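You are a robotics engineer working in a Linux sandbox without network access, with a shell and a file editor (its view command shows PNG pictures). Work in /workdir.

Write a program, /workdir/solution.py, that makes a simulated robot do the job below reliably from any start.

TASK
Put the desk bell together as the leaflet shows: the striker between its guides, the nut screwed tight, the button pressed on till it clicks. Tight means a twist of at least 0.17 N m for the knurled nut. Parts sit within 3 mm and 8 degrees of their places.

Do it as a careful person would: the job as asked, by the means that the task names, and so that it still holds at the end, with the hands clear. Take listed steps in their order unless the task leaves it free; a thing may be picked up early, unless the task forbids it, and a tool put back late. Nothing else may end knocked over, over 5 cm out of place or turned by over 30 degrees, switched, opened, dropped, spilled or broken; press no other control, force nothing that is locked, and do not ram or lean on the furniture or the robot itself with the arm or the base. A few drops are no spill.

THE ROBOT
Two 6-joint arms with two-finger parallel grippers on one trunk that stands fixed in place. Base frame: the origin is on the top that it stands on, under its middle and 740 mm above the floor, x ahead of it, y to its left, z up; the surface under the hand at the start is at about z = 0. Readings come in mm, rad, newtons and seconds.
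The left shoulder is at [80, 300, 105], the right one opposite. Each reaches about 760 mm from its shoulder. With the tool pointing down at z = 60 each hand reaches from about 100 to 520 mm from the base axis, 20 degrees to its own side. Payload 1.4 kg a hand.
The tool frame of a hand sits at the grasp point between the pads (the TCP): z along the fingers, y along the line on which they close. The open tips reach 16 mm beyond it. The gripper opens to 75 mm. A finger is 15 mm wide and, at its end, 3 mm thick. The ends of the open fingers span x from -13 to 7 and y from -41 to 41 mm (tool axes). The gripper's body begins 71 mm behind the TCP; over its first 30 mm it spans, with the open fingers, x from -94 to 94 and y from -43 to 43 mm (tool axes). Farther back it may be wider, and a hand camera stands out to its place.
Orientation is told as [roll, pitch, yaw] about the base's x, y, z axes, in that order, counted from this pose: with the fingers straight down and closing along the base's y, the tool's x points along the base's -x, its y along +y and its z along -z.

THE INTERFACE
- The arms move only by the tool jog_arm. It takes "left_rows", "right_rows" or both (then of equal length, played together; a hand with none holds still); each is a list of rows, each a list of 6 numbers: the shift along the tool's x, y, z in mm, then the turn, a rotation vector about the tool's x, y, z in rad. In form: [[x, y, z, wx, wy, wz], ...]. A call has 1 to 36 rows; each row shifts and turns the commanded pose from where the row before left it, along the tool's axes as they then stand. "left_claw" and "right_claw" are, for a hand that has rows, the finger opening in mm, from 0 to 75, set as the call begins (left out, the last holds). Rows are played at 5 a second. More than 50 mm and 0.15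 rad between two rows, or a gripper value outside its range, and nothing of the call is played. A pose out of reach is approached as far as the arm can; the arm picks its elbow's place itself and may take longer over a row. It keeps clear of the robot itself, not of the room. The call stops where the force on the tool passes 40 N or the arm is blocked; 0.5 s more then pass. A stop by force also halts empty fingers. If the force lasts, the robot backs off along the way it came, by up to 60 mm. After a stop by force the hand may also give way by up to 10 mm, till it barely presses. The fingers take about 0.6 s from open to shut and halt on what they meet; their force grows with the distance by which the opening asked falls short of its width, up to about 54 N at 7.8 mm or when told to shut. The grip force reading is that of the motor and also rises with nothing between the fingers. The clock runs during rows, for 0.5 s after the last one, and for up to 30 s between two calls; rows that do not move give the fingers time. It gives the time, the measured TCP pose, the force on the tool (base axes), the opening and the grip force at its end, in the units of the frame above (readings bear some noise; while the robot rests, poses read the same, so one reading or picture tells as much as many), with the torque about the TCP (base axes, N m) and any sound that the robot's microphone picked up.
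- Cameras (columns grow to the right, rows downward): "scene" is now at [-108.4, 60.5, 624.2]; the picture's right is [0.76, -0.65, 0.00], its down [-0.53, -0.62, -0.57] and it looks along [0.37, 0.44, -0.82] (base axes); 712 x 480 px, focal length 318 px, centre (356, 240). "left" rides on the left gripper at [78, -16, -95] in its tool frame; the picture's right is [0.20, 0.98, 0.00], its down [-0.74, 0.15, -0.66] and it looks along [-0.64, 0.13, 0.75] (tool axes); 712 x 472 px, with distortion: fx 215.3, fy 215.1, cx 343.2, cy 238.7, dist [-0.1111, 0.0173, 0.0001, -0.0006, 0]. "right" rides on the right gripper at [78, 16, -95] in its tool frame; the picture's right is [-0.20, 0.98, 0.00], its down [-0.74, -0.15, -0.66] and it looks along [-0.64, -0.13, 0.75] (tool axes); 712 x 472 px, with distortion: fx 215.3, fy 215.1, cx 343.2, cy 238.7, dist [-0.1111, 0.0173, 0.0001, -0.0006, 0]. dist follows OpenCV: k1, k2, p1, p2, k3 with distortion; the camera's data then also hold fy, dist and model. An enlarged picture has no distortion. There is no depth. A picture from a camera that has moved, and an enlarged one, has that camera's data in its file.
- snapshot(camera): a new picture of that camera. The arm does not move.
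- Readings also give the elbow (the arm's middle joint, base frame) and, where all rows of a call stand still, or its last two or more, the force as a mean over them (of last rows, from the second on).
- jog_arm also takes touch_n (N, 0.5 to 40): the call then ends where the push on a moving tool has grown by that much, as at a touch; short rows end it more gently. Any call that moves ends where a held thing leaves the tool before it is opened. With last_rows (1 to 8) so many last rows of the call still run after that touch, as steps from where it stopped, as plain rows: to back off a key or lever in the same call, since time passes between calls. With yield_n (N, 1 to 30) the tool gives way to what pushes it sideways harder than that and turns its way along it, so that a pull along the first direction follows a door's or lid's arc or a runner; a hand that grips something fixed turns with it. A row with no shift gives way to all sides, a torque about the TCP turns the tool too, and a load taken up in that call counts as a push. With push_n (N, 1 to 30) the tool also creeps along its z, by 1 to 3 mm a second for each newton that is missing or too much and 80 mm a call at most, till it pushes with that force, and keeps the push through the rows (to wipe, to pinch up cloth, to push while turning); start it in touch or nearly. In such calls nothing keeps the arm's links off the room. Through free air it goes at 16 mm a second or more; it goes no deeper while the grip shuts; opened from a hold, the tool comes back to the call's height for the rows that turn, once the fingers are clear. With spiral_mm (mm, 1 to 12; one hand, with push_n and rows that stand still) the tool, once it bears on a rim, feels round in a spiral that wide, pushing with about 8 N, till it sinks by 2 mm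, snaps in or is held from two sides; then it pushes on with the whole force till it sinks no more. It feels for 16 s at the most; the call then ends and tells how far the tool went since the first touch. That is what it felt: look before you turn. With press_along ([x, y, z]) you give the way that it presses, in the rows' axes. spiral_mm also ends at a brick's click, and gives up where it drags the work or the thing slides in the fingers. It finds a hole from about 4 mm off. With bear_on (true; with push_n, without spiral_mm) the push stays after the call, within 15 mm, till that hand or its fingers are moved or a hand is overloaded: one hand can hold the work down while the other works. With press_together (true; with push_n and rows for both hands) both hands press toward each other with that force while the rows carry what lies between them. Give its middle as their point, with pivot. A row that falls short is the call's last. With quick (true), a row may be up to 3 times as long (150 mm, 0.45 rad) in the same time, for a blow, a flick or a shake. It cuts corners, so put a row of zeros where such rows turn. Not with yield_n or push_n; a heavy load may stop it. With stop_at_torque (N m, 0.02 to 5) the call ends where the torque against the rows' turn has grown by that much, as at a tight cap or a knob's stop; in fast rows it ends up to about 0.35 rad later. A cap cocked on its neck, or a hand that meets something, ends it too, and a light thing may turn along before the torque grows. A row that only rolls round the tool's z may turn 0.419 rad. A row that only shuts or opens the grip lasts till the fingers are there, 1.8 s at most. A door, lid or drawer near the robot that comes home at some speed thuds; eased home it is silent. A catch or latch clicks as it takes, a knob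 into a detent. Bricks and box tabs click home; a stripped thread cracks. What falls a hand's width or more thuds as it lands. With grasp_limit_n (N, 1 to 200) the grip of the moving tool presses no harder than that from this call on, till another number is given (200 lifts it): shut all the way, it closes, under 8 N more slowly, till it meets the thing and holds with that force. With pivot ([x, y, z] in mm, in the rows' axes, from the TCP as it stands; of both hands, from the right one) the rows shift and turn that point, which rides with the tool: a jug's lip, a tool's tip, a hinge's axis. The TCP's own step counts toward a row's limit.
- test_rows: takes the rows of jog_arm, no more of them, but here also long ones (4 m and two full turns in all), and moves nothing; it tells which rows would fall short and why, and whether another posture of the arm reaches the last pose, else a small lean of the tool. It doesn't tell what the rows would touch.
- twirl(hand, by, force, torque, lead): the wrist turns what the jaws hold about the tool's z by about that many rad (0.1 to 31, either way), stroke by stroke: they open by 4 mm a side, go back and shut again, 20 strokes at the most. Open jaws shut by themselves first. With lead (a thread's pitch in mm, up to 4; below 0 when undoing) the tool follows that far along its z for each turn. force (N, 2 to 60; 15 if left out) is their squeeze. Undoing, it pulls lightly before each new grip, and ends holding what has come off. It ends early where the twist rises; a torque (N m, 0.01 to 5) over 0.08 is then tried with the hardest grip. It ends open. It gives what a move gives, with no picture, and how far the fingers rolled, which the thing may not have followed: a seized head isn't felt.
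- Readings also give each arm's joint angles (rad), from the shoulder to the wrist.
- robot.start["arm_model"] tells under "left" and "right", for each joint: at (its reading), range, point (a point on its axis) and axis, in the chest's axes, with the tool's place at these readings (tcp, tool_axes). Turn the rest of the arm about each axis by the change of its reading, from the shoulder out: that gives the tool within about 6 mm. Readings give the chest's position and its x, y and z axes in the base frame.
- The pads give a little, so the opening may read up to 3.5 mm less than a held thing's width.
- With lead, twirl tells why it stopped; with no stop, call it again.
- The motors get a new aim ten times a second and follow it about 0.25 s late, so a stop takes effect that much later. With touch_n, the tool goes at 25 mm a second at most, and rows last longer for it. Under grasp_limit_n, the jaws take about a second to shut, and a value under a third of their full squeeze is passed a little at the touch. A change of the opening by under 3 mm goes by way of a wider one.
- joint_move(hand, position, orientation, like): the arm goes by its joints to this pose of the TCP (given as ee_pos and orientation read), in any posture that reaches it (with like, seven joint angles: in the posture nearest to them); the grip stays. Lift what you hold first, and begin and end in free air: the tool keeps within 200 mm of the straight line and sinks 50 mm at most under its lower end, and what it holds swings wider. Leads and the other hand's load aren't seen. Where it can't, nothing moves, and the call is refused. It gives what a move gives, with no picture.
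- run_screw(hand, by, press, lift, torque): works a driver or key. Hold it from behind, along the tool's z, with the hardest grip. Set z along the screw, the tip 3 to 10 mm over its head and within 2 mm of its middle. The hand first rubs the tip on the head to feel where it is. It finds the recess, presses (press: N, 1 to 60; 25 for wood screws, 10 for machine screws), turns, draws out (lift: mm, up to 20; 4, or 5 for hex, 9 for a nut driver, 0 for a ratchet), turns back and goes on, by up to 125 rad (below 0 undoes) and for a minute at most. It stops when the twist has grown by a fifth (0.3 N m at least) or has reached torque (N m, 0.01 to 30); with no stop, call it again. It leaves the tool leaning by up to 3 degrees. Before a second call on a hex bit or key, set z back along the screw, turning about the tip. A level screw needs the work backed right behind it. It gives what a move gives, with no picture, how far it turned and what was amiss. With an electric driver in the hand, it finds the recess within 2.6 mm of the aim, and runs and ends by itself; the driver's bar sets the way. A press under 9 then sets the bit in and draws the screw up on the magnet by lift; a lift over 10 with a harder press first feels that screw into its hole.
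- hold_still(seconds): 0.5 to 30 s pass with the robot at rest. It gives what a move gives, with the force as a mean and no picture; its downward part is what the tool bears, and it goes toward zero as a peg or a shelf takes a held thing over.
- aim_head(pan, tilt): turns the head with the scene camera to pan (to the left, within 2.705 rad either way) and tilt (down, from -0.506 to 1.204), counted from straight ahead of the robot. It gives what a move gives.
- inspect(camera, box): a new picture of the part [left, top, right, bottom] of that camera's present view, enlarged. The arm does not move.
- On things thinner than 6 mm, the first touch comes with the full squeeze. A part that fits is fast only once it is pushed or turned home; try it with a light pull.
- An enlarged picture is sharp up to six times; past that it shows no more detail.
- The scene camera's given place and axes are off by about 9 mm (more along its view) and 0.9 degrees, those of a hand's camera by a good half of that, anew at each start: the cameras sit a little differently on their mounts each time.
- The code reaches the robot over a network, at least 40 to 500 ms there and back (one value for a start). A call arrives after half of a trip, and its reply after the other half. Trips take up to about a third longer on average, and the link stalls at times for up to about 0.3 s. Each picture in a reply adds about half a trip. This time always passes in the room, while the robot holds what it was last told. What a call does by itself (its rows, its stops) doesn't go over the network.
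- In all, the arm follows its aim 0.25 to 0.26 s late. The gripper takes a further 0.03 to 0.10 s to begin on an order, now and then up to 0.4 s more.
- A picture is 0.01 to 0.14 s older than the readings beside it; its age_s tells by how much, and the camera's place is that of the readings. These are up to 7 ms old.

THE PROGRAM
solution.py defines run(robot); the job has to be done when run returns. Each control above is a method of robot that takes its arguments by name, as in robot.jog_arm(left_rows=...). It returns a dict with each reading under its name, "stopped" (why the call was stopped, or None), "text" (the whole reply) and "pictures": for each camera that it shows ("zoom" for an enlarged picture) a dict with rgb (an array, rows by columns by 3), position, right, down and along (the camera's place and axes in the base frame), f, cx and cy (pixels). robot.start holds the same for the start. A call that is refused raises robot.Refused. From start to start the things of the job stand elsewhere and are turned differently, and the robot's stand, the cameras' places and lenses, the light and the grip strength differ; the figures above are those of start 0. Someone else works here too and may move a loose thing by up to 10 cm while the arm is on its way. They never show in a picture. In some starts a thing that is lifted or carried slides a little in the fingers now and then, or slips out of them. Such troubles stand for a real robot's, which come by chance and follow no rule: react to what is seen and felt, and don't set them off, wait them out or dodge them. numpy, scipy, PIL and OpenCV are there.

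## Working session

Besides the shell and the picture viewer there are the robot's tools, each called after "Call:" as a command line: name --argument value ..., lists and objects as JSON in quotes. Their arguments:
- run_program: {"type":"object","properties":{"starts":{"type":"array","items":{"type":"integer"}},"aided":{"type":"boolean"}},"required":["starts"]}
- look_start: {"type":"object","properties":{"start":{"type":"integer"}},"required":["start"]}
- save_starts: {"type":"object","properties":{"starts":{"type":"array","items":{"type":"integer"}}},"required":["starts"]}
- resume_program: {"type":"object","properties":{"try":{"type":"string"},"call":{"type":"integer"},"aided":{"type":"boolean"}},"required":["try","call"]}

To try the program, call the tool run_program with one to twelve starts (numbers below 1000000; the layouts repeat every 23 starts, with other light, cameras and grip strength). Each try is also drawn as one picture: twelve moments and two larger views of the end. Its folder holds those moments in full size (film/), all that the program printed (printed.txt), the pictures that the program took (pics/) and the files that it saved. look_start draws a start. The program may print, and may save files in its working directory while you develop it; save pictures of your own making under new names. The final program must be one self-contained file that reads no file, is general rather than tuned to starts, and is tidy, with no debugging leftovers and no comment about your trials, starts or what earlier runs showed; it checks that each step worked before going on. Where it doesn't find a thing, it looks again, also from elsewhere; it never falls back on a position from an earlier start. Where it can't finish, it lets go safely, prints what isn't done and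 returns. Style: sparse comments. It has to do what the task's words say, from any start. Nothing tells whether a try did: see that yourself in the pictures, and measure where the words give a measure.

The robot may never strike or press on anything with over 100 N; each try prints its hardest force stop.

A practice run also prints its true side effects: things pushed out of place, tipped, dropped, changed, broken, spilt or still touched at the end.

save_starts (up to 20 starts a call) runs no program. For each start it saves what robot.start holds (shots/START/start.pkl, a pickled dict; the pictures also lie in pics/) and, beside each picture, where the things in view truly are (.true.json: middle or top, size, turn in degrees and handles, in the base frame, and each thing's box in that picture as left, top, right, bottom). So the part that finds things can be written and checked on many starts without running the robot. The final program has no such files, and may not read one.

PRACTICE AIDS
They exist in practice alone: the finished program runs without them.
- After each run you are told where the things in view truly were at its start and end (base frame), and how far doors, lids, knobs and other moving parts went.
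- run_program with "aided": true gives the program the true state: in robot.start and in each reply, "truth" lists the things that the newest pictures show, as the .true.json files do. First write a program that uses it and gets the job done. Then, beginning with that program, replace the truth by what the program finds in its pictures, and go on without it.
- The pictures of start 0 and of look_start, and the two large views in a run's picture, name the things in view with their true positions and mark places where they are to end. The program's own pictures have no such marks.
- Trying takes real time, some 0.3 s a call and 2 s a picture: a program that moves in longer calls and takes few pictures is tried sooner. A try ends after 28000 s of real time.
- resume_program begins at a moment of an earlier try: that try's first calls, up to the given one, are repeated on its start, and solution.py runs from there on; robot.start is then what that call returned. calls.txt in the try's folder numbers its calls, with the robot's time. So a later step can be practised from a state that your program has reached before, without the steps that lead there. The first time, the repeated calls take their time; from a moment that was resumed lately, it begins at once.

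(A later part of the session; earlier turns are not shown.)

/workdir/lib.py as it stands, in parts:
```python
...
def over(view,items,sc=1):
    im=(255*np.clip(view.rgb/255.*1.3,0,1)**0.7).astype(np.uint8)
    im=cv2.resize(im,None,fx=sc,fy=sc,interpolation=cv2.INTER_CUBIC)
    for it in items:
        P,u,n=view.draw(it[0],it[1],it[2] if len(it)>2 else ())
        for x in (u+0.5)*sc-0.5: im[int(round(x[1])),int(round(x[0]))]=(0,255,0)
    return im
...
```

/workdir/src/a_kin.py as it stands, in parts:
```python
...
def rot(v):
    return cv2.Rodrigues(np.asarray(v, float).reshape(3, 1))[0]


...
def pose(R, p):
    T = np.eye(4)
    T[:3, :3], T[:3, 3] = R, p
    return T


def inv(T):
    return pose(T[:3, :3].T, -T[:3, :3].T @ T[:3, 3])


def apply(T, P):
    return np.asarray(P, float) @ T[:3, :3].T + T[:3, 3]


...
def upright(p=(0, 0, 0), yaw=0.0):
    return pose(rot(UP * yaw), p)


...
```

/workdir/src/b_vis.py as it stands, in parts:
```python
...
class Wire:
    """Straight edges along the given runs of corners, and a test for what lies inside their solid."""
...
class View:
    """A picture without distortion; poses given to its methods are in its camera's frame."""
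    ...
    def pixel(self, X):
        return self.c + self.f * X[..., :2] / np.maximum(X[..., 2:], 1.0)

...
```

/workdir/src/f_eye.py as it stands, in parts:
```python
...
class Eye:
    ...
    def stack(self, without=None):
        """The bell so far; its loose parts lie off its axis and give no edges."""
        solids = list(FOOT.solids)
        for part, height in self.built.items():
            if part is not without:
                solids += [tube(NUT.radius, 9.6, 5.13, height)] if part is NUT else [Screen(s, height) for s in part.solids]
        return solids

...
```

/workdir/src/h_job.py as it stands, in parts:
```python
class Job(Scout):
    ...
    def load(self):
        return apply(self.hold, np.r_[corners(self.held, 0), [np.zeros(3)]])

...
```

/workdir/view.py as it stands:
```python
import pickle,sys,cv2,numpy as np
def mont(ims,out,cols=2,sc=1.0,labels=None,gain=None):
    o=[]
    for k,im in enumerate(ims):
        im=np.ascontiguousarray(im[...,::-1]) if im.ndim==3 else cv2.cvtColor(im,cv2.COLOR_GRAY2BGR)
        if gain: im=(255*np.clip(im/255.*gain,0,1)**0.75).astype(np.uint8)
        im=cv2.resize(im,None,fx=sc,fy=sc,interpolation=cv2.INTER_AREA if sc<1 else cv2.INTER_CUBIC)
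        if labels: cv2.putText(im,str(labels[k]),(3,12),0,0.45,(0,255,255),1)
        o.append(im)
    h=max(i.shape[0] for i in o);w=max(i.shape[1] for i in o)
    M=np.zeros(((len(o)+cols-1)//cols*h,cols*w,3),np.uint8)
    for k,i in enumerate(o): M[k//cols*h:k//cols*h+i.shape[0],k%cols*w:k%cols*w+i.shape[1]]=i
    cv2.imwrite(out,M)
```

Call:
run_program --starts '[115,116,117,118,119,120,121,122,123,124,125,126]' --aided true

```text
start 115: the program ran to its end; ended at 35 s after 48 calls; force stops 0; side effects: none; picture: runs/037_start115/film.png
truly, at the start (base frame, mm): bell foot middle [376.0, 316.0, 28.0], turned -31.0 degrees; bell striker middle [333.0, 417.0, 8.0], turned 178.0 degrees; bell spacer middle [422.0, 439.0, 11.0], turned 176.0 degrees; fibre washer middle [515.0, 464.0, 16.0], turned -131.0 degrees; bell gong middle [199.0, 180.0, 14.0], turned 120.0 degrees; bell plunger middle [581.0, 539.0, 36.0], turned -131.0 degrees; knurled nut middle [257.0, 392.0, 5.0], turned -163.0 degrees; bell button middle [155.0, 297.0, 6.0], turned 129.0 degrees; bell leaflet middle [563.0, 111.0, 133.0], turned -135.0 degrees; bell parts board middle [548.0, 502.0, 13.0], turned -131.0 degrees
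truly, at the end (base frame, mm): bell foot middle [376.0, 316.0, 28.0], turned -31.0 degrees; bell striker middle [333.0, 417.0, 8.0], turned 178.0 degrees; bell spacer middle [422.0, 439.0, 11.0], turned 176.0 degrees; fibre washer middle [515.0, 464.0, 16.0], turned -131.0 degrees; bell gong middle [199.0, 180.0, 14.0], turned 120.0 degrees; bell plunger middle [581.0, 539.0, 36.0], turned -131.0 degrees; knurled nut middle [257.0, 392.0, 5.0], turned -163.0 degrees; bell button middle [155.0, 297.0, 6.0], turned 129.0 degrees
36 ['first', 'leaf', 'whole', 'scene', 'scene', 'scene', 'scene', 'scene', 'scene', 'scene', 'scene', 'scene', 'scene', 'scene', 'scene', 'scene', 'scene', 'scene', 'scene', 'scene', 'scene', 'scene', 'scene', 'scene', 'wide', 'wide', 'hand', 'hand', 'hand', 'hand', 'hand', 'hand', 'hand', 'hand', 'hand', 'wide']

start 116: the program ran to its end; ended at 47 s after 50 calls; force stops 0; side effects: none; picture: runs/037_start116/film.png
truly, at the start (base frame, mm): bell foot middle [280.0, 373.0, 28.0], turned -81.0 degrees; bell striker middle [419.0, 412.0, 8.0], turned 60.0 degrees; bell spacer middle [530.0, 391.0, 11.0], turned -171.0 degrees; fibre washer middle [490.0, 491.0, 16.0], turned -152.0 degrees; bell gong middle [242.0, 221.0, 14.0], turned 153.0 degrees; knurled nut middle [311.0, 278.0, 5.0], turned -50.0 degrees; bell button middle [144.0, 317.0, 6.0], turned -152.0 degrees; bell parts board middle [534.0, 515.0, 13.0], turned -152.0 degrees
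truly, at the end (base frame, mm): bell foot middle [280.0, 373.0, 28.0], turned -81.0 degrees; bell striker middle [419.0, 412.0, 8.0], turned 60.0 degrees; fibre washer middle [490.0, 491.0, 16.0], turned -152.0 degrees; bell gong middle [242.0, 221.0, 14.0], turned 153.0 degrees; knurled nut middle [311.0, 278.0, 5.0], turned -50.0 degrees; bell button middle [144.0, 317.0, 6.0], turned -152.0 degrees
38 ['first', 'leaf', 'whole', 'scene', 'scene', 'scene', 'scene', 'scene', 'scene', 'scene', 'scene', 'scene', 'scene', 'scene', 'scene', 'scene', 'scene', 'scene', 'scene', 'scene', 'scene', 'scene', 'scene', 'scene', 'scene', 'scene', 'wide', 'wide', 'hand', 'hand', 'hand', 'hand', 'hand', 'hand', 'hand', 'hand', 'hand', 'wide']

start 117: the program ran to its end; ended at 25 s after 48 calls; force stops 0; side effects: none; picture: runs/037_start117/film.png
truly, at the start (base frame, mm): bell foot middle [413.0, 333.0, 28.0], turned 160.0 degrees; bell striker middle [418.0, 502.0, 8.0], turned -34.0 degrees; bell spacer middle [273.0, 352.0, 11.0], turned 157.0 degrees; fibre washer middle [490.0, 439.0, 16.0], turned -155.0 degrees; bell gong middle [307.0, 270.0, 14.0], turned -77.0 degrees; bell plunger middle [581.0, 480.0, 36.0], turned -155.0 degrees; knurled nut middle [230.0, 397.0, 5.0], turned -108.0 degrees; bell button middle [128.0, 243.0, 6.0], turned -107.0 degrees; bell parts board middle [536.0, 460.0, 13.0], turned -155.0 degrees
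truly, at the end (base frame, mm): bell foot middle [413.0, 333.0, 28.0], turned 160.0 degrees; bell striker middle [418.0, 502.0, 8.0], turned -34.0 degrees; bell spacer middle [273.0, 352.0, 11.0], turned 157.0 degrees; bell gong middle [307.0, 270.0, 14.0], turned -77.0 degrees; bell plunger middle [581.0, 480.0, 36.0], turned -155.0 degrees; knurled nut middle [230.0, 397.0, 5.0], turned -108.0 degrees; bell button middle [128.0, 243.0, 6.0], turned -107.0 degrees; printer hood middle [-95.0, -187.0, 40.0], turned -135.0 degrees
36 ['first', 'leaf', 'whole', 'scene', 'scene', 'scene', 'scene', 'scene', 'scene', 'scene', 'scene', 'scene', 'scene', 'scene', 'scene', 'scene', 'scene', 'scene', 'scene', 'scene', 'scene', 'scene', 'scene', 'scene', 'wide', 'wide', 'hand', 'hand', 'hand', 'hand', 'hand', 'hand', 'hand', 'hand', 'hand', 'wide']

start 118: the program ran to its end; ended at 27 s after 53 calls; force stops 0; side effects: none; picture: runs/037_start118/film.png
truly, at the start (base frame, mm): bell foot middle [350.0, 391.0, 28.0], turned -56.0 degrees; bell striker middle [315.0, 533.0, 8.0], turned -163.0 degrees; bell spacer middle [429.0, 475.0, 11.0], turned 80.0 degrees; fibre washer middle [512.0, 432.0, 16.0], turned -124.0 degrees; bell gong middle [239.0, 451.0, 14.0], turned 44.0 degrees; knurled nut middle [269.0, 256.0, 5.0], turned -170.0 degrees; bell button middle [171.0, 179.0, 6.0], turned 106.0 degrees; bell parts board middle [540.0, 473.0, 13.0], turned -124.0 degrees
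truly, at the end (base frame, mm): bell foot middle [350.0, 391.0, 28.0], turned -56.0 degrees; bell striker middle [315.0, 533.0, 8.0], turned -163.0 degrees; bell spacer middle [429.0, 475.0, 11.0], turned 80.0 degrees; bell gong middle [239.0, 451.0, 14.0], turned 44.0 degrees; knurled nut middle [269.0, 256.0, 5.0], turned -170.0 degrees; bell button middle [171.0, 179.0, 6.0], turned 106.0 degrees
41 ['first', 'leaf', 'whole', 'scene', 'scene', 'scene', 'scene', 'scene', 'scene', 'scene', 'scene', 'scene', 'scene', 'scene', 'scene', 'scene', 'scene', 'scene', 'scene', 'scene', 'scene', 'scene', 'scene', 'scene', 'scene', 'scene', 'scene', 'scene', 'scene', 'wide', 'wide', 'hand', 'hand', 'hand', 'hand', 'hand', 'hand', 'hand', 'hand', 'hand', 'wide']

start 119: the program ran to its end; ended at 45 s after 46 calls; force stops 0; side effects: none; picture: runs/037_start119/film.png
truly, at the start (base frame, mm): bell foot middle [406.0, 314.0, 28.0], turned 146.0 degrees; bell striker middle [445.0, 419.0, 8.0], turned -57.0 degrees; bell spacer middle [330.0, 610.0, 11.0], turned 2.0 degrees; bell gong middle [266.0, 244.0, 14.0], turned -13.0 degrees; bell button middle [109.0, 219.0, 6.0], turned 23.0 degrees; bell leaflet middle [631.0, 203.0, 133.0], turned -133.0 degrees; bell parts board middle [557.0, 476.0, 13.0], turned -118.0 degrees
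truly, at the end (base frame, mm): bell foot middle [406.0, 314.0, 28.0], turned 146.0 degrees; bell striker middle [445.0, 419.0, 8.0], turned -57.0 degrees; bell spacer middle [330.0, 610.0, 11.0], turned 2.0 degrees; bell gong middle [266.0, 244.0, 14.0], turned -13.0 degrees; knurled nut middle [224.0, 367.0, 5.0], turned 73.0 degrees; bell button middle [109.0, 219.0, 6.0], turned 23.0 degrees; printer hood middle [-95.0, -187.0, 40.0], turned -135.0 degrees
34 ['first', 'leaf', 'whole', 'scene', 'scene', 'scene', 'scene', 'scene', 'scene', 'scene', 'scene', 'scene', 'scene', 'scene', 'scene', 'scene', 'scene', 'scene', 'scene', 'scene', 'scene', 'scene', 'wide', 'wide', 'hand', 'hand', 'hand', 'hand', 'hand', 'hand', 'hand', 'hand', 'hand', 'wide']

start 120: the program ran to its end; ended at 29 s after 48 calls; force stops 0; side effects: none; picture: runs/037_start120/film.png
truly, at the start (base frame, mm): bell foot middle [257.0, 363.0, 28.0], turned -12.0 degrees; bell striker middle [418.0, 524.0, 8.0], turned 160.0 degrees; bell spacer middle [468.0, 331.0, 11.0], turned -111.0 degrees; fibre washer middle [541.0, 447.0, 16.0], turned -112.0 degrees; bell gong middle [394.0, 283.0, 14.0], turned -27.0 degrees; bell plunger middle [578.0, 539.0, 36.0], turned -112.0 degrees; knurled nut middle [209.0, 231.0, 5.0], turned -144.0 degrees; bell button middle [137.0, 335.0, 6.0], turned 11.0 degrees; bell parts board middle [559.0, 494.0, 13.0], turned -112.0 degrees
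truly, at the end (base frame, mm): bell foot middle [257.0, 363.0, 28.0], turned -12.0 degrees; bell striker middle [418.0, 524.0, 8.0], turned 160.0 degrees; fibre washer middle [541.0, 447.0, 16.0], turned -112.0 degrees; bell gong middle [394.0, 283.0, 14.0], turned -27.0 degrees; bell plunger middle [578.0, 539.0, 36.0], turned -112.0 degrees; knurled nut middle [209.0, 231.0, 5.0], turned -144.0 degrees; bell button middle [137.0, 335.0, 6.0], turned 11.0 degrees
36 ['first', 'leaf', 'whole', 'scene', 'scene', 'scene', 'scene', 'scene', 'scene', 'scene', 'scene', 'scene', 'scene', 'scene', 'scene', 'scene', 'scene', 'scene', 'scene', 'scene', 'scene', 'scene', 'scene', 'scene', 'wide', 'wide', 'hand', 'hand', 'hand', 'hand', 'hand', 'hand', 'hand', 'hand', 'hand', 'wide']

start 121: the program ran to its end; ended at 25 s after 53 calls; force stops 0; side effects: none; picture: runs/037_start121/film.png
truly, at the start (base frame, mm): bell foot middle [262.0, 364.0, 28.0], turned 149.0 degrees; bell striker middle [441.0, 408.0, 8.0], turned 125.0 degrees; bell spacer middle [336.0, 428.0, 11.0], turned -52.0 degrees; fibre washer middle [478.0, 504.0, 16.0], turned -102.0 degrees; bell gong middle [416.0, 307.0, 14.0], turned 150.0 degrees; bell plunger middle [500.0, 601.0, 36.0], turned -102.0 degrees; knurled nut middle [300.0, 237.0, 5.0], turned -137.0 degrees; bell button middle [154.0, 204.0, 6.0], turned -72.0 degrees; bell leaflet middle [553.0, 121.0, 133.0], turned -132.0 degrees; bell parts board middle [488.0, 553.0, 13.0], turned -102.0 degrees
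truly, at the end (base frame, mm): bell foot middle [262.0, 364.0, 28.0], turned 149.0 degrees; bell striker middle [441.0, 408.0, 8.0], turned 125.0 degrees; bell spacer middle [336.0, 428.0, 11.0], turned -52.0 degrees; fibre washer middle [478.0, 504.0, 16.0], turned -102.0 degrees; bell gong middle [416.0, 307.0, 14.0], turned 150.0 degrees; bell plunger middle [500.0, 601.0, 36.0], turned -102.0 degrees; knurled nut middle [300.0, 237.0, 5.0], turned -137.0 degrees; bell button middle [154.0, 204.0, 6.0], turned -72.0 degrees
41 ['first', 'leaf', 'whole', 'scene', 'scene', 'scene', 'scene', 'scene', 'scene', 'scene', 'scene', 'scene', 'scene', 'scene', 'scene', 'scene', 'scene', 'scene', 'scene', 'scene', 'scene', 'scene', 'scene', 'scene', 'scene', 'scene', 'scene', 'scene', 'scene', 'wide', 'wide', 'hand', 'hand', 'hand', 'hand', 'hand', 'hand', 'hand', 'hand', 'hand', 'wide']

start 122: the program ran to its end; ended at 39 s after 50 calls; force stops 0; side effects: none; picture: runs/037_start122/film.png
truly, at the start (base frame, mm): bell foot middle [290.0, 346.0, 28.0], turned -85.0 degrees; bell striker middle [271.0, 460.0, 8.0], turned 160.0 degrees; bell spacer middle [484.0, 540.0, 11.0], turned -20.0 degrees; fibre washer middle [441.0, 347.0, 16.0], turned -118.0 degrees; bell gong middle [238.0, 207.0, 14.0], turned 8.0 degrees; bell plunger middle [488.0, 434.0, 36.0], turned -118.0 degrees; knurled nut middle [171.0, 108.0, 5.0], turned -104.0 degrees; bell button middle [162.0, 189.0, 6.0], turned -135.0 degrees; bell parts board middle [464.0, 391.0, 13.0], turned -118.0 degrees; bell leaflet middle [490.0, 101.0, 133.0], turned -125.0 degrees
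truly, at the end (base frame, mm): bell foot middle [290.0, 346.0, 28.0], turned -85.0 degrees; bell striker middle [271.0, 460.0, 8.0], turned 160.0 degrees; bell spacer middle [484.0, 540.0, 11.0], turned -20.0 degrees; fibre washer middle [441.0, 347.0, 16.0], turned -118.0 degrees; bell gong middle [238.0, 207.0, 14.0], turned 8.0 degrees; bell plunger middle [488.0, 434.0, 36.0], turned -118.0 degrees; knurled nut middle [171.0, 108.0, 5.0], turned -104.0 degrees; bell button middle [162.0, 189.0, 6.0], turned -135.0 degrees; bell leaflet middle [490.0, 101.0, 133.0], turned -125.0 degrees
38 ['first', 'leaf', 'whole', 'scene', 'scene', 'scene', 'scene', 'scene', 'scene', 'scene', 'scene', 'scene', 'scene', 'scene', 'scene', 'scene', 'scene', 'scene', 'scene', 'scene', 'scene', 'scene', 'scene', 'scene', 'scene', 'scene', 'wide', 'wide', 'hand', 'hand', 'hand', 'hand', 'hand', 'hand', 'hand', 'hand', 'hand', 'wide']

start 123: the program ran to its end; ended at 52 s after 55 calls; force stops 0; side effects: none; picture: runs/037_start123/film.png
truly, at the start (base frame, mm): bell foot middle [221.0, 127.0, 28.0], turned 98.0 degrees; bell striker middle [299.0, 369.0, 8.0], turned 177.0 degrees; bell spacer middle [363.0, 449.0, 11.0], turned -25.0 degrees; fibre washer middle [310.0, 279.0, 16.0], turned -153.0 degrees; bell gong middle [148.0, 241.0, 14.0], turned 55.0 degrees; bell plunger middle [398.0, 325.0, 36.0], turned -153.0 degrees; knurled nut middle [115.0, 70.0, 5.0], turned 23.0 degrees; bell button middle [-8.0, 249.0, 6.0], turned -35.0 degrees; bell parts board middle [354.0, 302.0, 13.0], turned -153.0 degrees; bell leaflet middle [357.0, -45.0, 133.0], turned -147.0 degrees
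truly, at the end (base frame, mm): bell foot middle [221.0, 127.0, 28.0], turned 98.0 degrees; bell striker middle [299.0, 369.0, 8.0], turned 177.0 degrees; bell spacer middle [363.0, 449.0, 11.0], turned -25.0 degrees; fibre washer middle [310.0, 279.0, 16.0], turned -153.0 degrees; bell gong middle [148.0, 241.0, 14.0], turned 55.0 degrees; bell plunger middle [398.0, 325.0, 36.0], turned -153.0 degrees; knurled nut middle [115.0, 70.0, 5.0], turned 23.0 degrees; bell button middle [-8.0, 249.0, 6.0], turned -35.0 degrees; bell leaflet middle [357.0, -45.0, 133.0], turned -147.0 degrees; bell parts board middle [354.0, 302.0, 13.0], turned -153.0 degrees
43 ['first', 'leaf', 'whole', 'scene', 'scene', 'scene', 'scene', 'scene', 'scene', 'scene', 'scene', 'scene', 'scene', 'scene', 'scene', 'scene', 'scene', 'scene', 'scene', 'scene', 'scene', 'scene', 'scene', 'scene', 'scene', 'scene', 'scene', 'scene', 'scene', 'scene', 'scene', 'wide', 'wide', 'hand', 'hand', 'hand', 'hand', 'hand', 'hand', 'hand', 'hand', 'hand', 'wide']

start 124: the program ran to its end; ended at 42 s after 48 calls; force stops 0; side effects: none; picture: runs/037_start124/film.png
truly, at the start (base frame, mm): bell foot middle [200.0, 138.0, 28.0], turned 132.0 degrees; bell spacer middle [318.0, 335.0, 11.0], turned -152.0 degrees; fibre washer middle [384.0, 278.0, 16.0], turned -132.0 degrees; bell gong middle [287.0, 236.0, 14.0], turned -117.0 degrees; bell plunger middle [450.0, 352.0, 36.0], turned -132.0 degrees; knurled nut middle [147.0, 216.0, 5.0], turned -34.0 degrees; bell button middle [107.0, 28.0, 6.0], turned 168.0 degrees; bell parts board middle [417.0, 315.0, 13.0], turned -132.0 degrees; bell leaflet middle [368.0, -33.0, 133.0], turned -138.0 degrees
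truly, at the end (base frame, mm): bell foot middle [200.0, 138.0, 28.0], turned 132.0 degrees; bell striker middle [171.0, 347.0, 8.0], turned 3.0 degrees; bell spacer middle [318.0, 335.0, 11.0], turned -152.0 degrees; fibre washer middle [384.0, 278.0, 16.0], turned -132.0 degrees; bell gong middle [287.0, 236.0, 14.0], turned -117.0 degrees; bell plunger middle [450.0, 352.0, 36.0], turned -132.0 degrees; knurled nut middle [147.0, 216.0, 5.0], turned -34.0 degrees; bell button middle [107.0, 28.0, 6.0], turned 168.0 degrees; bell leaflet middle [368.0, -33.0, 133.0], turned -138.0 degrees; bell parts board middle [417.0, 315.0, 13.0], turned -132.0 degrees
36 ['first', 'leaf', 'whole', 'scene', 'scene', 'scene', 'scene', 'scene', 'scene', 'scene', 'scene', 'scene', 'scene', 'scene', 'scene', 'scene', 'scene', 'scene', 'scene', 'scene', 'scene', 'scene', 'scene', 'scene', 'wide', 'wide', 'hand', 'hand', 'hand', 'hand', 'hand', 'hand', 'hand', 'hand', 'hand', 'wide']

start 125: the program ran to its end; ended at 34 s after 46 calls; force stops 0; side effects: none; picture: runs/037_start125/film.png
truly, at the start (base frame, mm): bell foot middle [235.0, 174.0, 28.0], turned -118.0 degrees; bell striker middle [172.0, 316.0, 8.0], turned -123.0 degrees; bell spacer middle [140.0, 221.0, 11.0], turned 76.0 degrees; fibre washer middle [412.0, 274.0, 16.0], turned -108.0 degrees; bell gong middle [170.0, 70.0, 14.0], turned -14.0 degrees; bell plunger middle [442.0, 368.0, 36.0], turned -108.0 degrees; knurled nut middle [80.0, 136.0, 5.0], turned 11.0 degrees; bell button middle [23.0, 166.0, 6.0], turned -121.0 degrees; bell parts board middle [427.0, 321.0, 13.0], turned -108.0 degrees; bell leaflet middle [445.0, 30.0, 133.0], turned -123.0 degrees
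truly, at the end (base frame, mm): bell foot middle [235.0, 174.0, 28.0], turned -118.0 degrees; bell striker middle [172.0, 316.0, 8.0], turned -123.0 degrees; bell spacer middle [140.0, 221.0, 11.0], turned 76.0 degrees; fibre washer middle [412.0, 274.0, 16.0], turned -108.0 degrees; bell gong middle [170.0, 70.0, 14.0], turned -14.0 degrees; bell plunger middle [442.0, 368.0, 36.0], turned -108.0 degrees; knurled nut middle [80.0, 136.0, 5.0], turned 11.0 degrees; bell button middle [23.0, 166.0, 6.0], turned -121.0 degrees; bell leaflet middle [445.0, 30.0, 133.0], turned -123.0 degrees; bell parts board middle [427.0, 321.0, 13.0], turned -108.0 degrees
34 ['first', 'leaf', 'whole', 'scene', 'scene', 'scene', 'scene', 'scene', 'scene', 'scene', 'scene', 'scene', 'scene', 'scene', 'scene', 'scene', 'scene', 'scene', 'scene', 'scene', 'scene', 'scene', 'wide', 'wide', 'hand', 'hand', 'hand', 'hand', 'hand', 'hand', 'hand', 'hand', 'hand', 'wide']

start 126: the program ran to its end; ended at 31 s after 48 calls; force stops 0; side effects: none; picture: runs/037_start126/film.png
truly, at the start (base frame, mm): bell foot middle [421.0, 333.0, 28.0], turned -166.0 degrees; bell striker middle [278.0, 403.0, 8.0], turned -177.0 degrees; bell spacer middle [422.0, 522.0, 11.0], turned -174.0 degrees; fibre washer middle [528.0, 430.0, 16.0], turned -168.0 degrees; bell gong middle [289.0, 193.0, 14.0], turned 55.0 degrees; bell plunger middle [625.0, 449.0, 36.0], turned -168.0 degrees; knurled nut middle [212.0, 389.0, 5.0], turned -33.0 degrees; bell button middle [166.0, 196.0, 6.0], turned -71.0 degrees; bell leaflet middle [470.0, 96.0, 133.0], turned -129.0 degrees; bell parts board middle [577.0, 440.0, 13.0], turned -168.0 degrees
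truly, at the end (base frame, mm): bell foot middle [421.0, 333.0, 28.0], turned -166.0 degrees; bell striker middle [278.0, 403.0, 8.0], turned -177.0 degrees; bell spacer middle [422.0, 522.0, 11.0], turned -174.0 degrees; bell gong middle [289.0, 193.0, 14.0], turned 55.0 degrees; bell plunger middle [625.0, 449.0, 36.0], turned -168.0 degrees; knurled nut middle [212.0, 389.0, 5.0], turned -33.0 degrees; bell button middle [166.0, 196.0, 6.0], turned -71.0 degrees; bell leaflet middle [470.0, 96.0, 133.0], turned -129.0 degrees
36 ['first', 'leaf', 'whole', 'scene', 'scene', 'scene', 'scene', 'scene', 'scene', 'scene', 'scene', 'scene', 'scene', 'scene', 'scene', 'scene', 'scene', 'scene', 'scene', 'scene', 'scene', 'scene', 'scene', 'scene', 'wide', 'wide', 'hand', 'hand', 'hand', 'hand', 'hand', 'hand', 'hand', 'hand', 'hand', 'wide']
```

Call:
run_program --starts '[127,128,129,130,131,132,133,134,135,136,137]' --aided true

```text
start 127: the program ran to its end; ended at 41 s after 48 calls; force stops 0; side effects: none; picture: runs/038_start127/film.png
truly, at the start (base frame, mm): bell foot middle [285.0, 145.0, 28.0], turned 62.0 degrees; bell striker middle [249.0, 495.0, 8.0], turned 167.0 degrees; bell spacer middle [583.0, 450.0, 11.0], turned 129.0 degrees; fibre washer middle [384.0, 399.0, 16.0], turned -129.0 degrees; bell gong middle [259.0, 322.0, 14.0], turned 5.0 degrees; bell plunger middle [447.0, 476.0, 36.0], turned -129.0 degrees; knurled nut middle [151.0, 196.0, 5.0], turned -159.0 degrees; bell button middle [101.0, 123.0, 6.0], turned 105.0 degrees; bell parts board middle [416.0, 438.0, 13.0], turned -129.0 degrees; bell leaflet middle [485.0, 40.0, 133.0], turned -139.0 degrees
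truly, at the end (base frame, mm): bell foot middle [285.0, 145.0, 28.0], turned 62.0 degrees; bell striker middle [249.0, 495.0, 8.0], turned 167.0 degrees; bell spacer middle [583.0, 450.0, 11.0], turned 129.0 degrees; fibre washer middle [384.0, 399.0, 16.0], turned -129.0 degrees; bell gong middle [259.0, 322.0, 14.0], turned 5.0 degrees; bell plunger middle [447.0, 476.0, 36.0], turned -129.0 degrees; knurled nut middle [151.0, 196.0, 5.0], turned -159.0 degrees; bell button middle [101.0, 123.0, 6.0], turned 105.0 degrees; bell leaflet middle [485.0, 40.0, 133.0], turned -139.0 degrees
36 ['first', 'leaf', 'whole', 'scene', 'scene', 'scene', 'scene', 'scene', 'scene', 'scene', 'scene', 'scene', 'scene', 'scene', 'scene', 'scene', 'scene', 'scene', 'scene', 'scene', 'scene', 'scene', 'scene', 'scene', 'wide', 'wide', 'hand', 'hand', 'hand', 'hand', 'hand', 'hand', 'hand', 'hand', 'hand', 'wide']

start 128: the program ran to its end; ended at 26 s after 48 calls; force stops 0; side effects: none; picture: runs/038_start128/film.png
truly, at the start (base frame, mm): bell foot middle [229.0, 451.0, 28.0], turned 60.0 degrees; bell striker middle [348.0, 485.0, 8.0], turned -7.0 degrees; bell spacer middle [418.0, 269.0, 11.0], turned -23.0 degrees; bell gong middle [372.0, 354.0, 14.0], turned -14.0 degrees; bell plunger middle [468.0, 630.0, 36.0], turned -103.0 degrees; knurled nut middle [229.0, 332.0, 5.0], turned 110.0 degrees; bell button middle [190.0, 258.0, 6.0], turned 109.0 degrees; bell parts board middle [456.0, 582.0, 13.0], turned -103.0 degrees
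truly, at the end (base frame, mm): bell foot middle [229.0, 451.0, 28.0], turned 60.0 degrees; bell striker middle [348.0, 485.0, 8.0], turned -7.0 degrees; bell spacer middle [418.0, 269.0, 11.0], turned -23.0 degrees; fibre washer middle [445.0, 533.0, 16.0], turned -103.0 degrees; bell gong middle [372.0, 354.0, 14.0], turned -14.0 degrees; bell plunger middle [468.0, 630.0, 36.0], turned -103.0 degrees; knurled nut middle [229.0, 332.0, 5.0], turned 110.0 degrees; bell button middle [190.0, 258.0, 6.0], turned 109.0 degrees; printer hood middle [-95.0, -187.0, 40.0], turned -135.0 degrees
36 ['first', 'leaf', 'whole', 'scene', 'scene', 'scene', 'scene', 'scene', 'scene', 'scene', 'scene', 'scene', 'scene', 'scene', 'scene', 'scene', 'scene', 'scene', 'scene', 'scene', 'scene', 'scene', 'scene', 'scene', 'wide', 'wide', 'hand', 'hand', 'hand', 'hand', 'hand', 'hand', 'hand', 'hand', 'hand', 'wide']

start 129: the program ran to its end; ended at 34 s after 48 calls; force stops 0; side effects: none; picture: runs/038_start129/film.png
truly, at the start (base frame, mm): bell foot middle [112.0, 118.0, 28.0], turned -159.0 degrees; bell striker middle [1.0, 240.0, 8.0], turned 149.0 degrees; bell spacer middle [103.0, 468.0, 11.0], turned 17.0 degrees; fibre washer middle [244.0, 266.0, 16.0], turned -74.0 degrees; bell gong middle [224.0, 23.0, 14.0], turned 39.0 degrees; bell plunger middle [217.0, 362.0, 36.0], turned -74.0 degrees; knurled nut middle [143.0, 23.0, 5.0], turned 119.0 degrees; bell button middle [101.0, -37.0, 6.0], turned 113.0 degrees; bell leaflet middle [436.0, 237.0, 133.0], turned -101.0 degrees; bell parts board middle [230.0, 315.0, 13.0], turned -74.0 degrees; printer hood middle [215.0, -550.0, 40.0], turned -90.0 degrees
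truly, at the end (base frame, mm): bell foot middle [112.0, 118.0, 28.0], turned -159.0 degrees; bell striker middle [1.0, 240.0, 8.0], turned 149.0 degrees; fibre washer middle [244.0, 266.0, 16.0], turned -74.0 degrees; bell gong middle [224.0, 23.0, 14.0], turned 39.0 degrees; bell plunger middle [217.0, 362.0, 36.0], turned -74.0 degrees; knurled nut middle [143.0, 23.0, 5.0], turned 119.0 degrees; bell button middle [101.0, -37.0, 6.0], turned 113.0 degrees; bell parts board middle [230.0, 315.0, 13.0], turned -74.0 degrees; printer hood middle [215.0, -550.0, 40.0], turned -90.0 degrees; bell leaflet middle [436.0, 237.0, 133.0], turned -101.0 degrees
36 ['first', 'leaf', 'whole', 'scene', 'scene', 'scene', 'scene', 'scene', 'scene', 'scene', 'scene', 'scene', 'scene', 'scene', 'scene', 'scene', 'scene', 'scene', 'scene', 'scene', 'scene', 'scene', 'scene', 'scene', 'wide', 'wide', 'hand', 'hand', 'hand', 'hand', 'hand', 'hand', 'hand', 'hand', 'hand', 'wide']

start 130: the program ran to its end; ended at 34 s after 55 calls; force stops 0; side effects: none; picture: runs/038_start130/film.png
truly, at the start (base frame, mm): bell foot middle [343.0, 260.0, 28.0], turned -42.0 degrees; bell striker middle [214.0, 327.0, 8.0], turned -77.0 degrees; bell spacer middle [321.0, 358.0, 11.0], turned 49.0 degrees; fibre washer middle [444.0, 340.0, 16.0], turned -118.0 degrees; bell gong middle [170.0, 142.0, 14.0], turned 120.0 degrees; bell plunger middle [492.0, 428.0, 36.0], turned -118.0 degrees; knurled nut middle [226.0, 255.0, 5.0], turned -114.0 degrees; bell button middle [70.0, 99.0, 6.0], turned 84.0 degrees; bell parts board middle [468.0, 384.0, 13.0], turned -118.0 degrees; bell leaflet middle [547.0, 172.0, 133.0], turned -131.0 degrees
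truly, at the end (base frame, mm): bell foot middle [343.0, 260.0, 28.0], turned -42.0 degrees; bell striker middle [214.0, 327.0, 8.0], turned -77.0 degrees; bell spacer middle [321.0, 358.0, 11.0], turned 49.0 degrees; fibre washer middle [444.0, 340.0, 16.0], turned -118.0 degrees; bell gong middle [170.0, 142.0, 14.0], turned 120.0 degrees; knurled nut middle [226.0, 255.0, 5.0], turned -114.0 degrees; bell button middle [70.0, 99.0, 6.0], turned 84.0 degrees; bell leaflet middle [547.0, 172.0, 133.0], turned -131.0 degrees
43 ['first', 'leaf', 'whole', 'scene', 'scene', 'scene', 'scene', 'scene', 'scene', 'scene', 'scene', 'scene', 'scene', 'scene', 'scene', 'scene', 'scene', 'scene', 'scene', 'scene', 'scene', 'scene', 'scene', 'scene', 'scene', 'scene', 'scene', 'scene', 'scene', 'scene', 'scene', 'wide', 'wide', 'hand', 'hand', 'hand', 'hand', 'hand', 'hand', 'hand', 'hand', 'hand', 'wide']

start 131: the program ran to its end; ended at 43 s after 48 calls; force stops 0; side effects: none; picture: runs/038_start131/film.png
truly, at the start (base frame, mm): bell foot middle [423.0, 288.0, 28.0], turned 134.0 degrees; bell striker middle [326.0, 339.0, 8.0], turned -80.0 degrees; bell spacer middle [410.0, 406.0, 11.0], turned 54.0 degrees; fibre washer middle [523.0, 378.0, 16.0], turned -121.0 degrees; bell gong middle [281.0, 100.0, 14.0], turned -28.0 degrees; knurled nut middle [258.0, 337.0, 5.0], turned 150.0 degrees; bell button middle [120.0, 234.0, 6.0], turned 64.0 degrees; bell parts board middle [548.0, 420.0, 13.0], turned -121.0 degrees; bell leaflet middle [524.0, 91.0, 133.0], turned -127.0 degrees
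truly, at the end (base frame, mm): bell foot middle [423.0, 288.0, 28.0], turned 134.0 degrees; bell striker middle [326.0, 339.0, 8.0], turned -80.0 degrees; bell spacer middle [410.0, 406.0, 11.0], turned 54.0 degrees; fibre washer middle [523.0, 378.0, 16.0], turned -121.0 degrees; bell gong middle [281.0, 100.0, 14.0], turned -28.0 degrees; knurled nut middle [258.0, 337.0, 5.0], turned 150.0 degrees; bell button middle [120.0, 234.0, 6.0], turned 64.0 degrees; printer hood middle [-95.0, -187.0, 40.0], turned -135.0 degrees; bell leaflet middle [524.0, 91.0, 133.0], turned -127.0 degrees
36 ['first', 'leaf', 'whole', 'scene', 'scene', 'scene', 'scene', 'scene', 'scene', 'scene', 'scene', 'scene', 'scene', 'scene', 'scene', 'scene', 'scene', 'scene', 'scene', 'scene', 'scene', 'scene', 'scene', 'scene', 'wide', 'wide', 'hand', 'hand', 'hand', 'hand', 'hand', 'hand', 'hand', 'hand', 'hand', 'wide']

start 132: the program ran to its end; ended at 23 s after 50 calls; force stops 0; side effects: none; picture: runs/038_start132/film.png
truly, at the start (base frame, mm): bell foot middle [363.0, 373.0, 28.0], turned 7.0 degrees; bell striker middle [251.0, 495.0, 8.0], turned -136.0 degrees; bell spacer middle [320.0, 581.0, 11.0], turned 171.0 degrees; fibre washer middle [456.0, 446.0, 16.0], turned -152.0 degrees; bell gong middle [298.0, 224.0, 14.0], turned 15.0 degrees; bell plunger middle [544.0, 493.0, 36.0], turned -152.0 degrees; knurled nut middle [257.0, 400.0, 5.0], turned -118.0 degrees; bell button middle [278.0, 316.0, 6.0], turned -167.0 degrees; bell parts board middle [500.0, 470.0, 13.0], turned -152.0 degrees
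truly, at the end (base frame, mm): bell foot middle [363.0, 373.0, 28.0], turned 7.0 degrees; bell striker middle [251.0, 495.0, 8.0], turned -136.0 degrees; bell spacer middle [320.0, 581.0, 11.0], turned 171.0 degrees; fibre washer middle [456.0, 446.0, 16.0], turned -152.0 degrees; bell gong middle [298.0, 224.0, 14.0], turned 15.0 degrees; bell plunger middle [544.0, 493.0, 36.0], turned -152.0 degrees; knurled nut middle [257.0, 400.0, 5.0], turned -118.0 degrees; bell button middle [278.0, 316.0, 6.0], turned -167.0 degrees
38 ['first', 'leaf', 'whole', 'scene', 'scene', 'scene', 'scene', 'scene', 'scene', 'scene', 'scene', 'scene', 'scene', 'scene', 'scene', 'scene', 'scene', 'scene', 'scene', 'scene', 'scene', 'scene', 'scene', 'scene', 'scene', 'scene', 'wide', 'wide', 'hand', 'hand', 'hand', 'hand', 'hand', 'hand', 'hand', 'hand', 'hand', 'wide']

start 133: the program ran to its end; ended at 28 s after 48 calls; force stops 0; side effects: none; picture: runs/038_start133/film.png
truly, at the start (base frame, mm): bell foot middle [284.0, 239.0, 28.0], turned -50.0 degrees; bell striker middle [174.0, 290.0, 8.0], turned -14.0 degrees; bell spacer middle [333.0, 399.0, 11.0], turned -106.0 degrees; fibre washer middle [376.0, 315.0, 16.0], turned -140.0 degrees; bell gong middle [187.0, 137.0, 14.0], turned 99.0 degrees; bell plunger middle [453.0, 379.0, 36.0], turned -140.0 degrees; knurled nut middle [120.0, 212.0, 5.0], turned 175.0 degrees; bell button middle [104.0, 120.0, 6.0], turned 22.0 degrees; bell parts board middle [415.0, 347.0, 13.0], turned -140.0 degrees; bell leaflet middle [504.0, 59.0, 133.0], turned -130.0 degrees
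truly, at the end (base frame, mm): bell foot middle [284.0, 239.0, 28.0], turned -50.0 degrees; bell striker middle [174.0, 290.0, 8.0], turned -14.0 degrees; bell spacer middle [333.0, 399.0, 11.0], turned -106.0 degrees; fibre washer middle [376.0, 315.0, 16.0], turned -140.0 degrees; bell gong middle [187.0, 137.0, 14.0], turned 99.0 degrees; bell plunger middle [453.0, 379.0, 36.0], turned -140.0 degrees; knurled nut middle [120.0, 212.0, 5.0], turned 175.0 degrees; bell button middle [104.0, 120.0, 6.0], turned 22.0 degrees; bell leaflet middle [504.0, 59.0, 133.0], turned -130.0 degrees; bell parts board middle [415.0, 347.0, 13.0], turned -140.0 degrees
36 ['first', 'leaf', 'whole', 'scene', 'scene', 'scene', 'scene', 'scene', 'scene', 'scene', 'scene', 'scene', 'scene', 'scene', 'scene', 'scene', 'scene', 'scene', 'scene', 'scene', 'scene', 'scene', 'scene', 'scene', 'wide', 'wide', 'hand', 'hand', 'hand', 'hand', 'hand', 'hand', 'hand', 'hand', 'hand', 'wide']

start 134: the program ran to its end; ended at 25 s after 48 calls; force stops 0; side effects: none; picture: runs/038_start134/film.png
truly, at the start (base frame, mm): bell foot middle [388.0, 360.0, 28.0], turned 60.0 degrees; bell striker middle [292.0, 490.0, 8.0], turned -35.0 degrees; bell spacer middle [202.0, 369.0, 11.0], turned 25.0 degrees; fibre washer middle [551.0, 398.0, 16.0], turned -137.0 degrees; bell gong middle [342.0, 260.0, 14.0], turned -44.0 degrees; bell plunger middle [625.0, 465.0, 36.0], turned -137.0 degrees; knurled nut middle [279.0, 387.0, 5.0], turned 124.0 degrees; bell button middle [123.0, 390.0, 6.0], turned -112.0 degrees
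truly, at the end (base frame, mm): bell foot middle [388.0, 360.0, 28.0], turned 60.0 degrees; bell striker middle [292.0, 490.0, 8.0], turned -35.0 degrees; bell spacer middle [202.0, 369.0, 11.0], turned 25.0 degrees; bell gong middle [342.0, 260.0, 14.0], turned -44.0 degrees; bell plunger middle [625.0, 465.0, 36.0], turned -137.0 degrees; knurled nut middle [279.0, 387.0, 5.0], turned 124.0 degrees; bell button middle [123.0, 390.0, 6.0], turned -112.0 degrees
36 ['first', 'leaf', 'whole', 'scene', 'scene', 'scene', 'scene', 'scene', 'scene', 'scene', 'scene', 'scene', 'scene', 'scene', 'scene', 'scene', 'scene', 'scene', 'scene', 'scene', 'scene', 'scene', 'scene', 'scene', 'wide', 'wide', 'hand', 'hand', 'hand', 'hand', 'hand', 'hand', 'hand', 'hand', 'hand', 'wide']

start 135: the program ran to its end; ended at 23 s after 51 calls; force stops 0; side effects: none; picture: runs/038_start135/film.png
truly, at the start (base frame, mm): bell foot middle [273.0, 225.0, 28.0], turned -17.0 degrees; bell spacer middle [572.0, 474.0, 11.0], turned 84.0 degrees; fibre washer middle [398.0, 291.0, 16.0], turned -135.0 degrees; bell gong middle [250.0, 92.0, 14.0], turned -46.0 degrees; bell plunger middle [468.0, 361.0, 36.0], turned -135.0 degrees; knurled nut middle [116.0, 151.0, 5.0], turned -142.0 degrees; bell button middle [201.0, 153.0, 6.0], turned -126.0 degrees; bell parts board middle [433.0, 327.0, 13.0], turned -135.0 degrees; bell leaflet middle [520.0, 99.0, 133.0], turned -135.0 degrees
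truly, at the end (base frame, mm): bell foot middle [273.0, 225.0, 28.0], turned -17.0 degrees; bell striker middle [177.0, 352.0, 8.0], turned 34.0 degrees; fibre washer middle [398.0, 291.0, 16.0], turned -135.0 degrees; bell gong middle [250.0, 92.0, 14.0], turned -46.0 degrees; bell plunger middle [468.0, 361.0, 36.0], turned -135.0 degrees; knurled nut middle [116.0, 151.0, 5.0], turned -142.0 degrees; bell button middle [201.0, 153.0, 6.0], turned -126.0 degrees; bell leaflet middle [520.0, 99.0, 133.0], turned -135.0 degrees; bell parts board middle [433.0, 327.0, 13.0], turned -135.0 degrees
39 ['first', 'leaf', 'whole', 'scene', 'scene', 'scene', 'scene', 'scene', 'scene', 'scene', 'scene', 'scene', 'scene', 'scene', 'scene', 'scene', 'scene', 'scene', 'scene', 'scene', 'scene', 'scene', 'scene', 'scene', 'scene', 'scene', 'scene', 'wide', 'wide', 'hand', 'hand', 'hand', 'hand', 'hand', 'hand', 'hand', 'hand', 'hand', 'wide']

start 136: the program ran to its end; ended at 24 s after 53 calls; force stops 0; side effects: none; picture: runs/038_start136/film.png
truly, at the start (base frame, mm): bell foot middle [311.0, 268.0, 28.0], turned 136.0 degrees; bell striker middle [356.0, 585.0, 8.0], turned -26.0 degrees; bell spacer middle [264.0, 363.0, 11.0], turned -169.0 degrees; fibre washer middle [471.0, 441.0, 16.0], turned -143.0 degrees; bell gong middle [330.0, 452.0, 14.0], turned 163.0 degrees; knurled nut middle [355.0, 347.0, 5.0], turned 81.0 degrees; bell button middle [195.0, 292.0, 6.0], turned -112.0 degrees; bell parts board middle [511.0, 471.0, 13.0], turned -143.0 degrees
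truly, at the end (base frame, mm): bell foot middle [311.0, 268.0, 28.0], turned 136.0 degrees; bell striker middle [356.0, 585.0, 8.0], turned -26.0 degrees; bell spacer middle [264.0, 363.0, 11.0], turned -169.0 degrees; fibre washer middle [471.0, 441.0, 16.0], turned -143.0 degrees; bell gong middle [330.0, 452.0, 14.0], turned 163.0 degrees; knurled nut middle [355.0, 347.0, 5.0], turned 81.0 degrees; bell button middle [195.0, 292.0, 6.0], turned -112.0 degrees; bell leaflet middle [488.0, 156.0, 133.0], turned -128.0 degrees
41 ['first', 'leaf', 'whole', 'scene', 'scene', 'scene', 'scene', 'scene', 'scene', 'scene', 'scene', 'scene', 'scene', 'scene', 'scene', 'scene', 'scene', 'scene', 'scene', 'scene', 'scene', 'scene', 'scene', 'scene', 'scene', 'scene', 'scene', 'scene', 'scene', 'wide', 'wide', 'hand', 'hand', 'hand', 'hand', 'hand', 'hand', 'hand', 'hand', 'hand', 'wide']

start 137: the program ran to its end; ended at 32 s after 50 calls; force stops 0; side effects: none; picture: runs/038_start137/film.png
truly, at the start (base frame, mm): bell foot middle [430.0, 633.0, 28.0], turned 26.0 degrees; bell striker middle [342.0, 380.0, 8.0], turned 75.0 degrees; bell spacer middle [261.0, 423.0, 11.0], turned 35.0 degrees; fibre washer middle [491.0, 336.0, 16.0], turned -123.0 degrees; bell gong middle [270.0, 297.0, 14.0], turned 64.0 degrees; knurled nut middle [230.0, 161.0, 5.0], turned -53.0 degrees; bell button middle [291.0, 180.0, 6.0], turned -136.0 degrees; bell parts board middle [519.0, 378.0, 13.0], turned -123.0 degrees
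truly, at the end (base frame, mm): bell foot middle [430.0, 633.0, 28.0], turned 26.0 degrees; bell striker middle [342.0, 380.0, 8.0], turned 75.0 degrees; bell spacer middle [261.0, 423.0, 11.0], turned 35.0 degrees; bell gong middle [270.0, 297.0, 14.0], turned 64.0 degrees; knurled nut middle [230.0, 161.0, 5.0], turned -53.0 degrees; bell button middle [291.0, 180.0, 6.0], turned -136.0 degrees
38 ['first', 'leaf', 'whole', 'scene', 'scene', 'scene', 'scene', 'scene', 'scene', 'scene', 'scene', 'scene', 'scene', 'scene', 'scene', 'scene', 'scene', 'scene', 'scene', 'scene', 'scene', 'scene', 'scene', 'scene', 'scene', 'scene', 'wide', 'wide', 'hand', 'hand', 'hand', 'hand', 'hand', 'hand', 'hand', 'hand', 'hand', 'wide']
```

```bash
cd /workdir && cat > tmp/sv.py <<'E'
from lib import *
def survey(s):
    shots,T,last,st=pickle.load(open(glob.glob(f'/workdir/runs/03[678]_start{s}/survey.pkl')[0],'rb'))
    return shots,T,st
STARTS=[106,111]+list(range(115,138))
def tpose(t,z=0): return upright(np.r_[t['centre'][:2],z],np.radians(t['yaw']))
E
cat > tmp/l1.py <<'E'
from sv import *
ims=[]
for s in (129,123,115,137,121,130):
    shots,T,st=survey(s)
    sh=shots[1]; v=View(sh['pic'])
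    if 'bell leaflet' not in T: print(s,'none'); continue
    L=tpose(T['bell leaflet'])
    w=Wire([[(-210,-96,0),(210,-96,0),(210,88,265),(-210,88,265),(-210,-96,0)]],step=6)
    ims.append(over(v,[([w],inv(sh['C'])@L)]))
    if s==129:
        # rectify the face
        F=inv(sh['C'])@L@pose(rot([np.arctan2(265,184),0,0]),[0,-96,0])
        g=np.stack(np.meshgrid(np.arange(-230,230,0.5),np.arange(345,-20,-0.5)),-1); X=apply(F,np.dstack([g,0*g[...,:1]]))
        u=v.pixel(X).astype(np.float32); r=cv2.remap(v.rgb,u[...,0],u[...,1],cv2.INTER_CUBIC); cv2.imwrite('tmp/b.png',r[...,::-1])
mont(ims,'tmp/a.png',3,0.9)
E
PYTHONPATH=.:tmp python tmp/l1.py
```

```text
Traceback (most recent call last):
  File "/workdir/tmp/l1.py", line 1, in <module>
    from sv import *
  File "/workdir/tmp/sv.py", line 1, in <module>
    from lib import *
  File "/workdir/lib.py", line 2, in <module>
    exec(''.join(open(f).read() for f in sorted(glob.glob('/workdir/src/[a-h]_*.py'))))
    ~~~~^^^^^^^^^^^^^^^^^^^^^^^^^^^^^^^^^^^^^^^^^^^^^^^^^^^^^^^^^^^^^^^^^^^^^^^^^^^^^^^
  File "<string>", line 4, in <module>
ModuleNotFoundError: No module named 'cv2'
```

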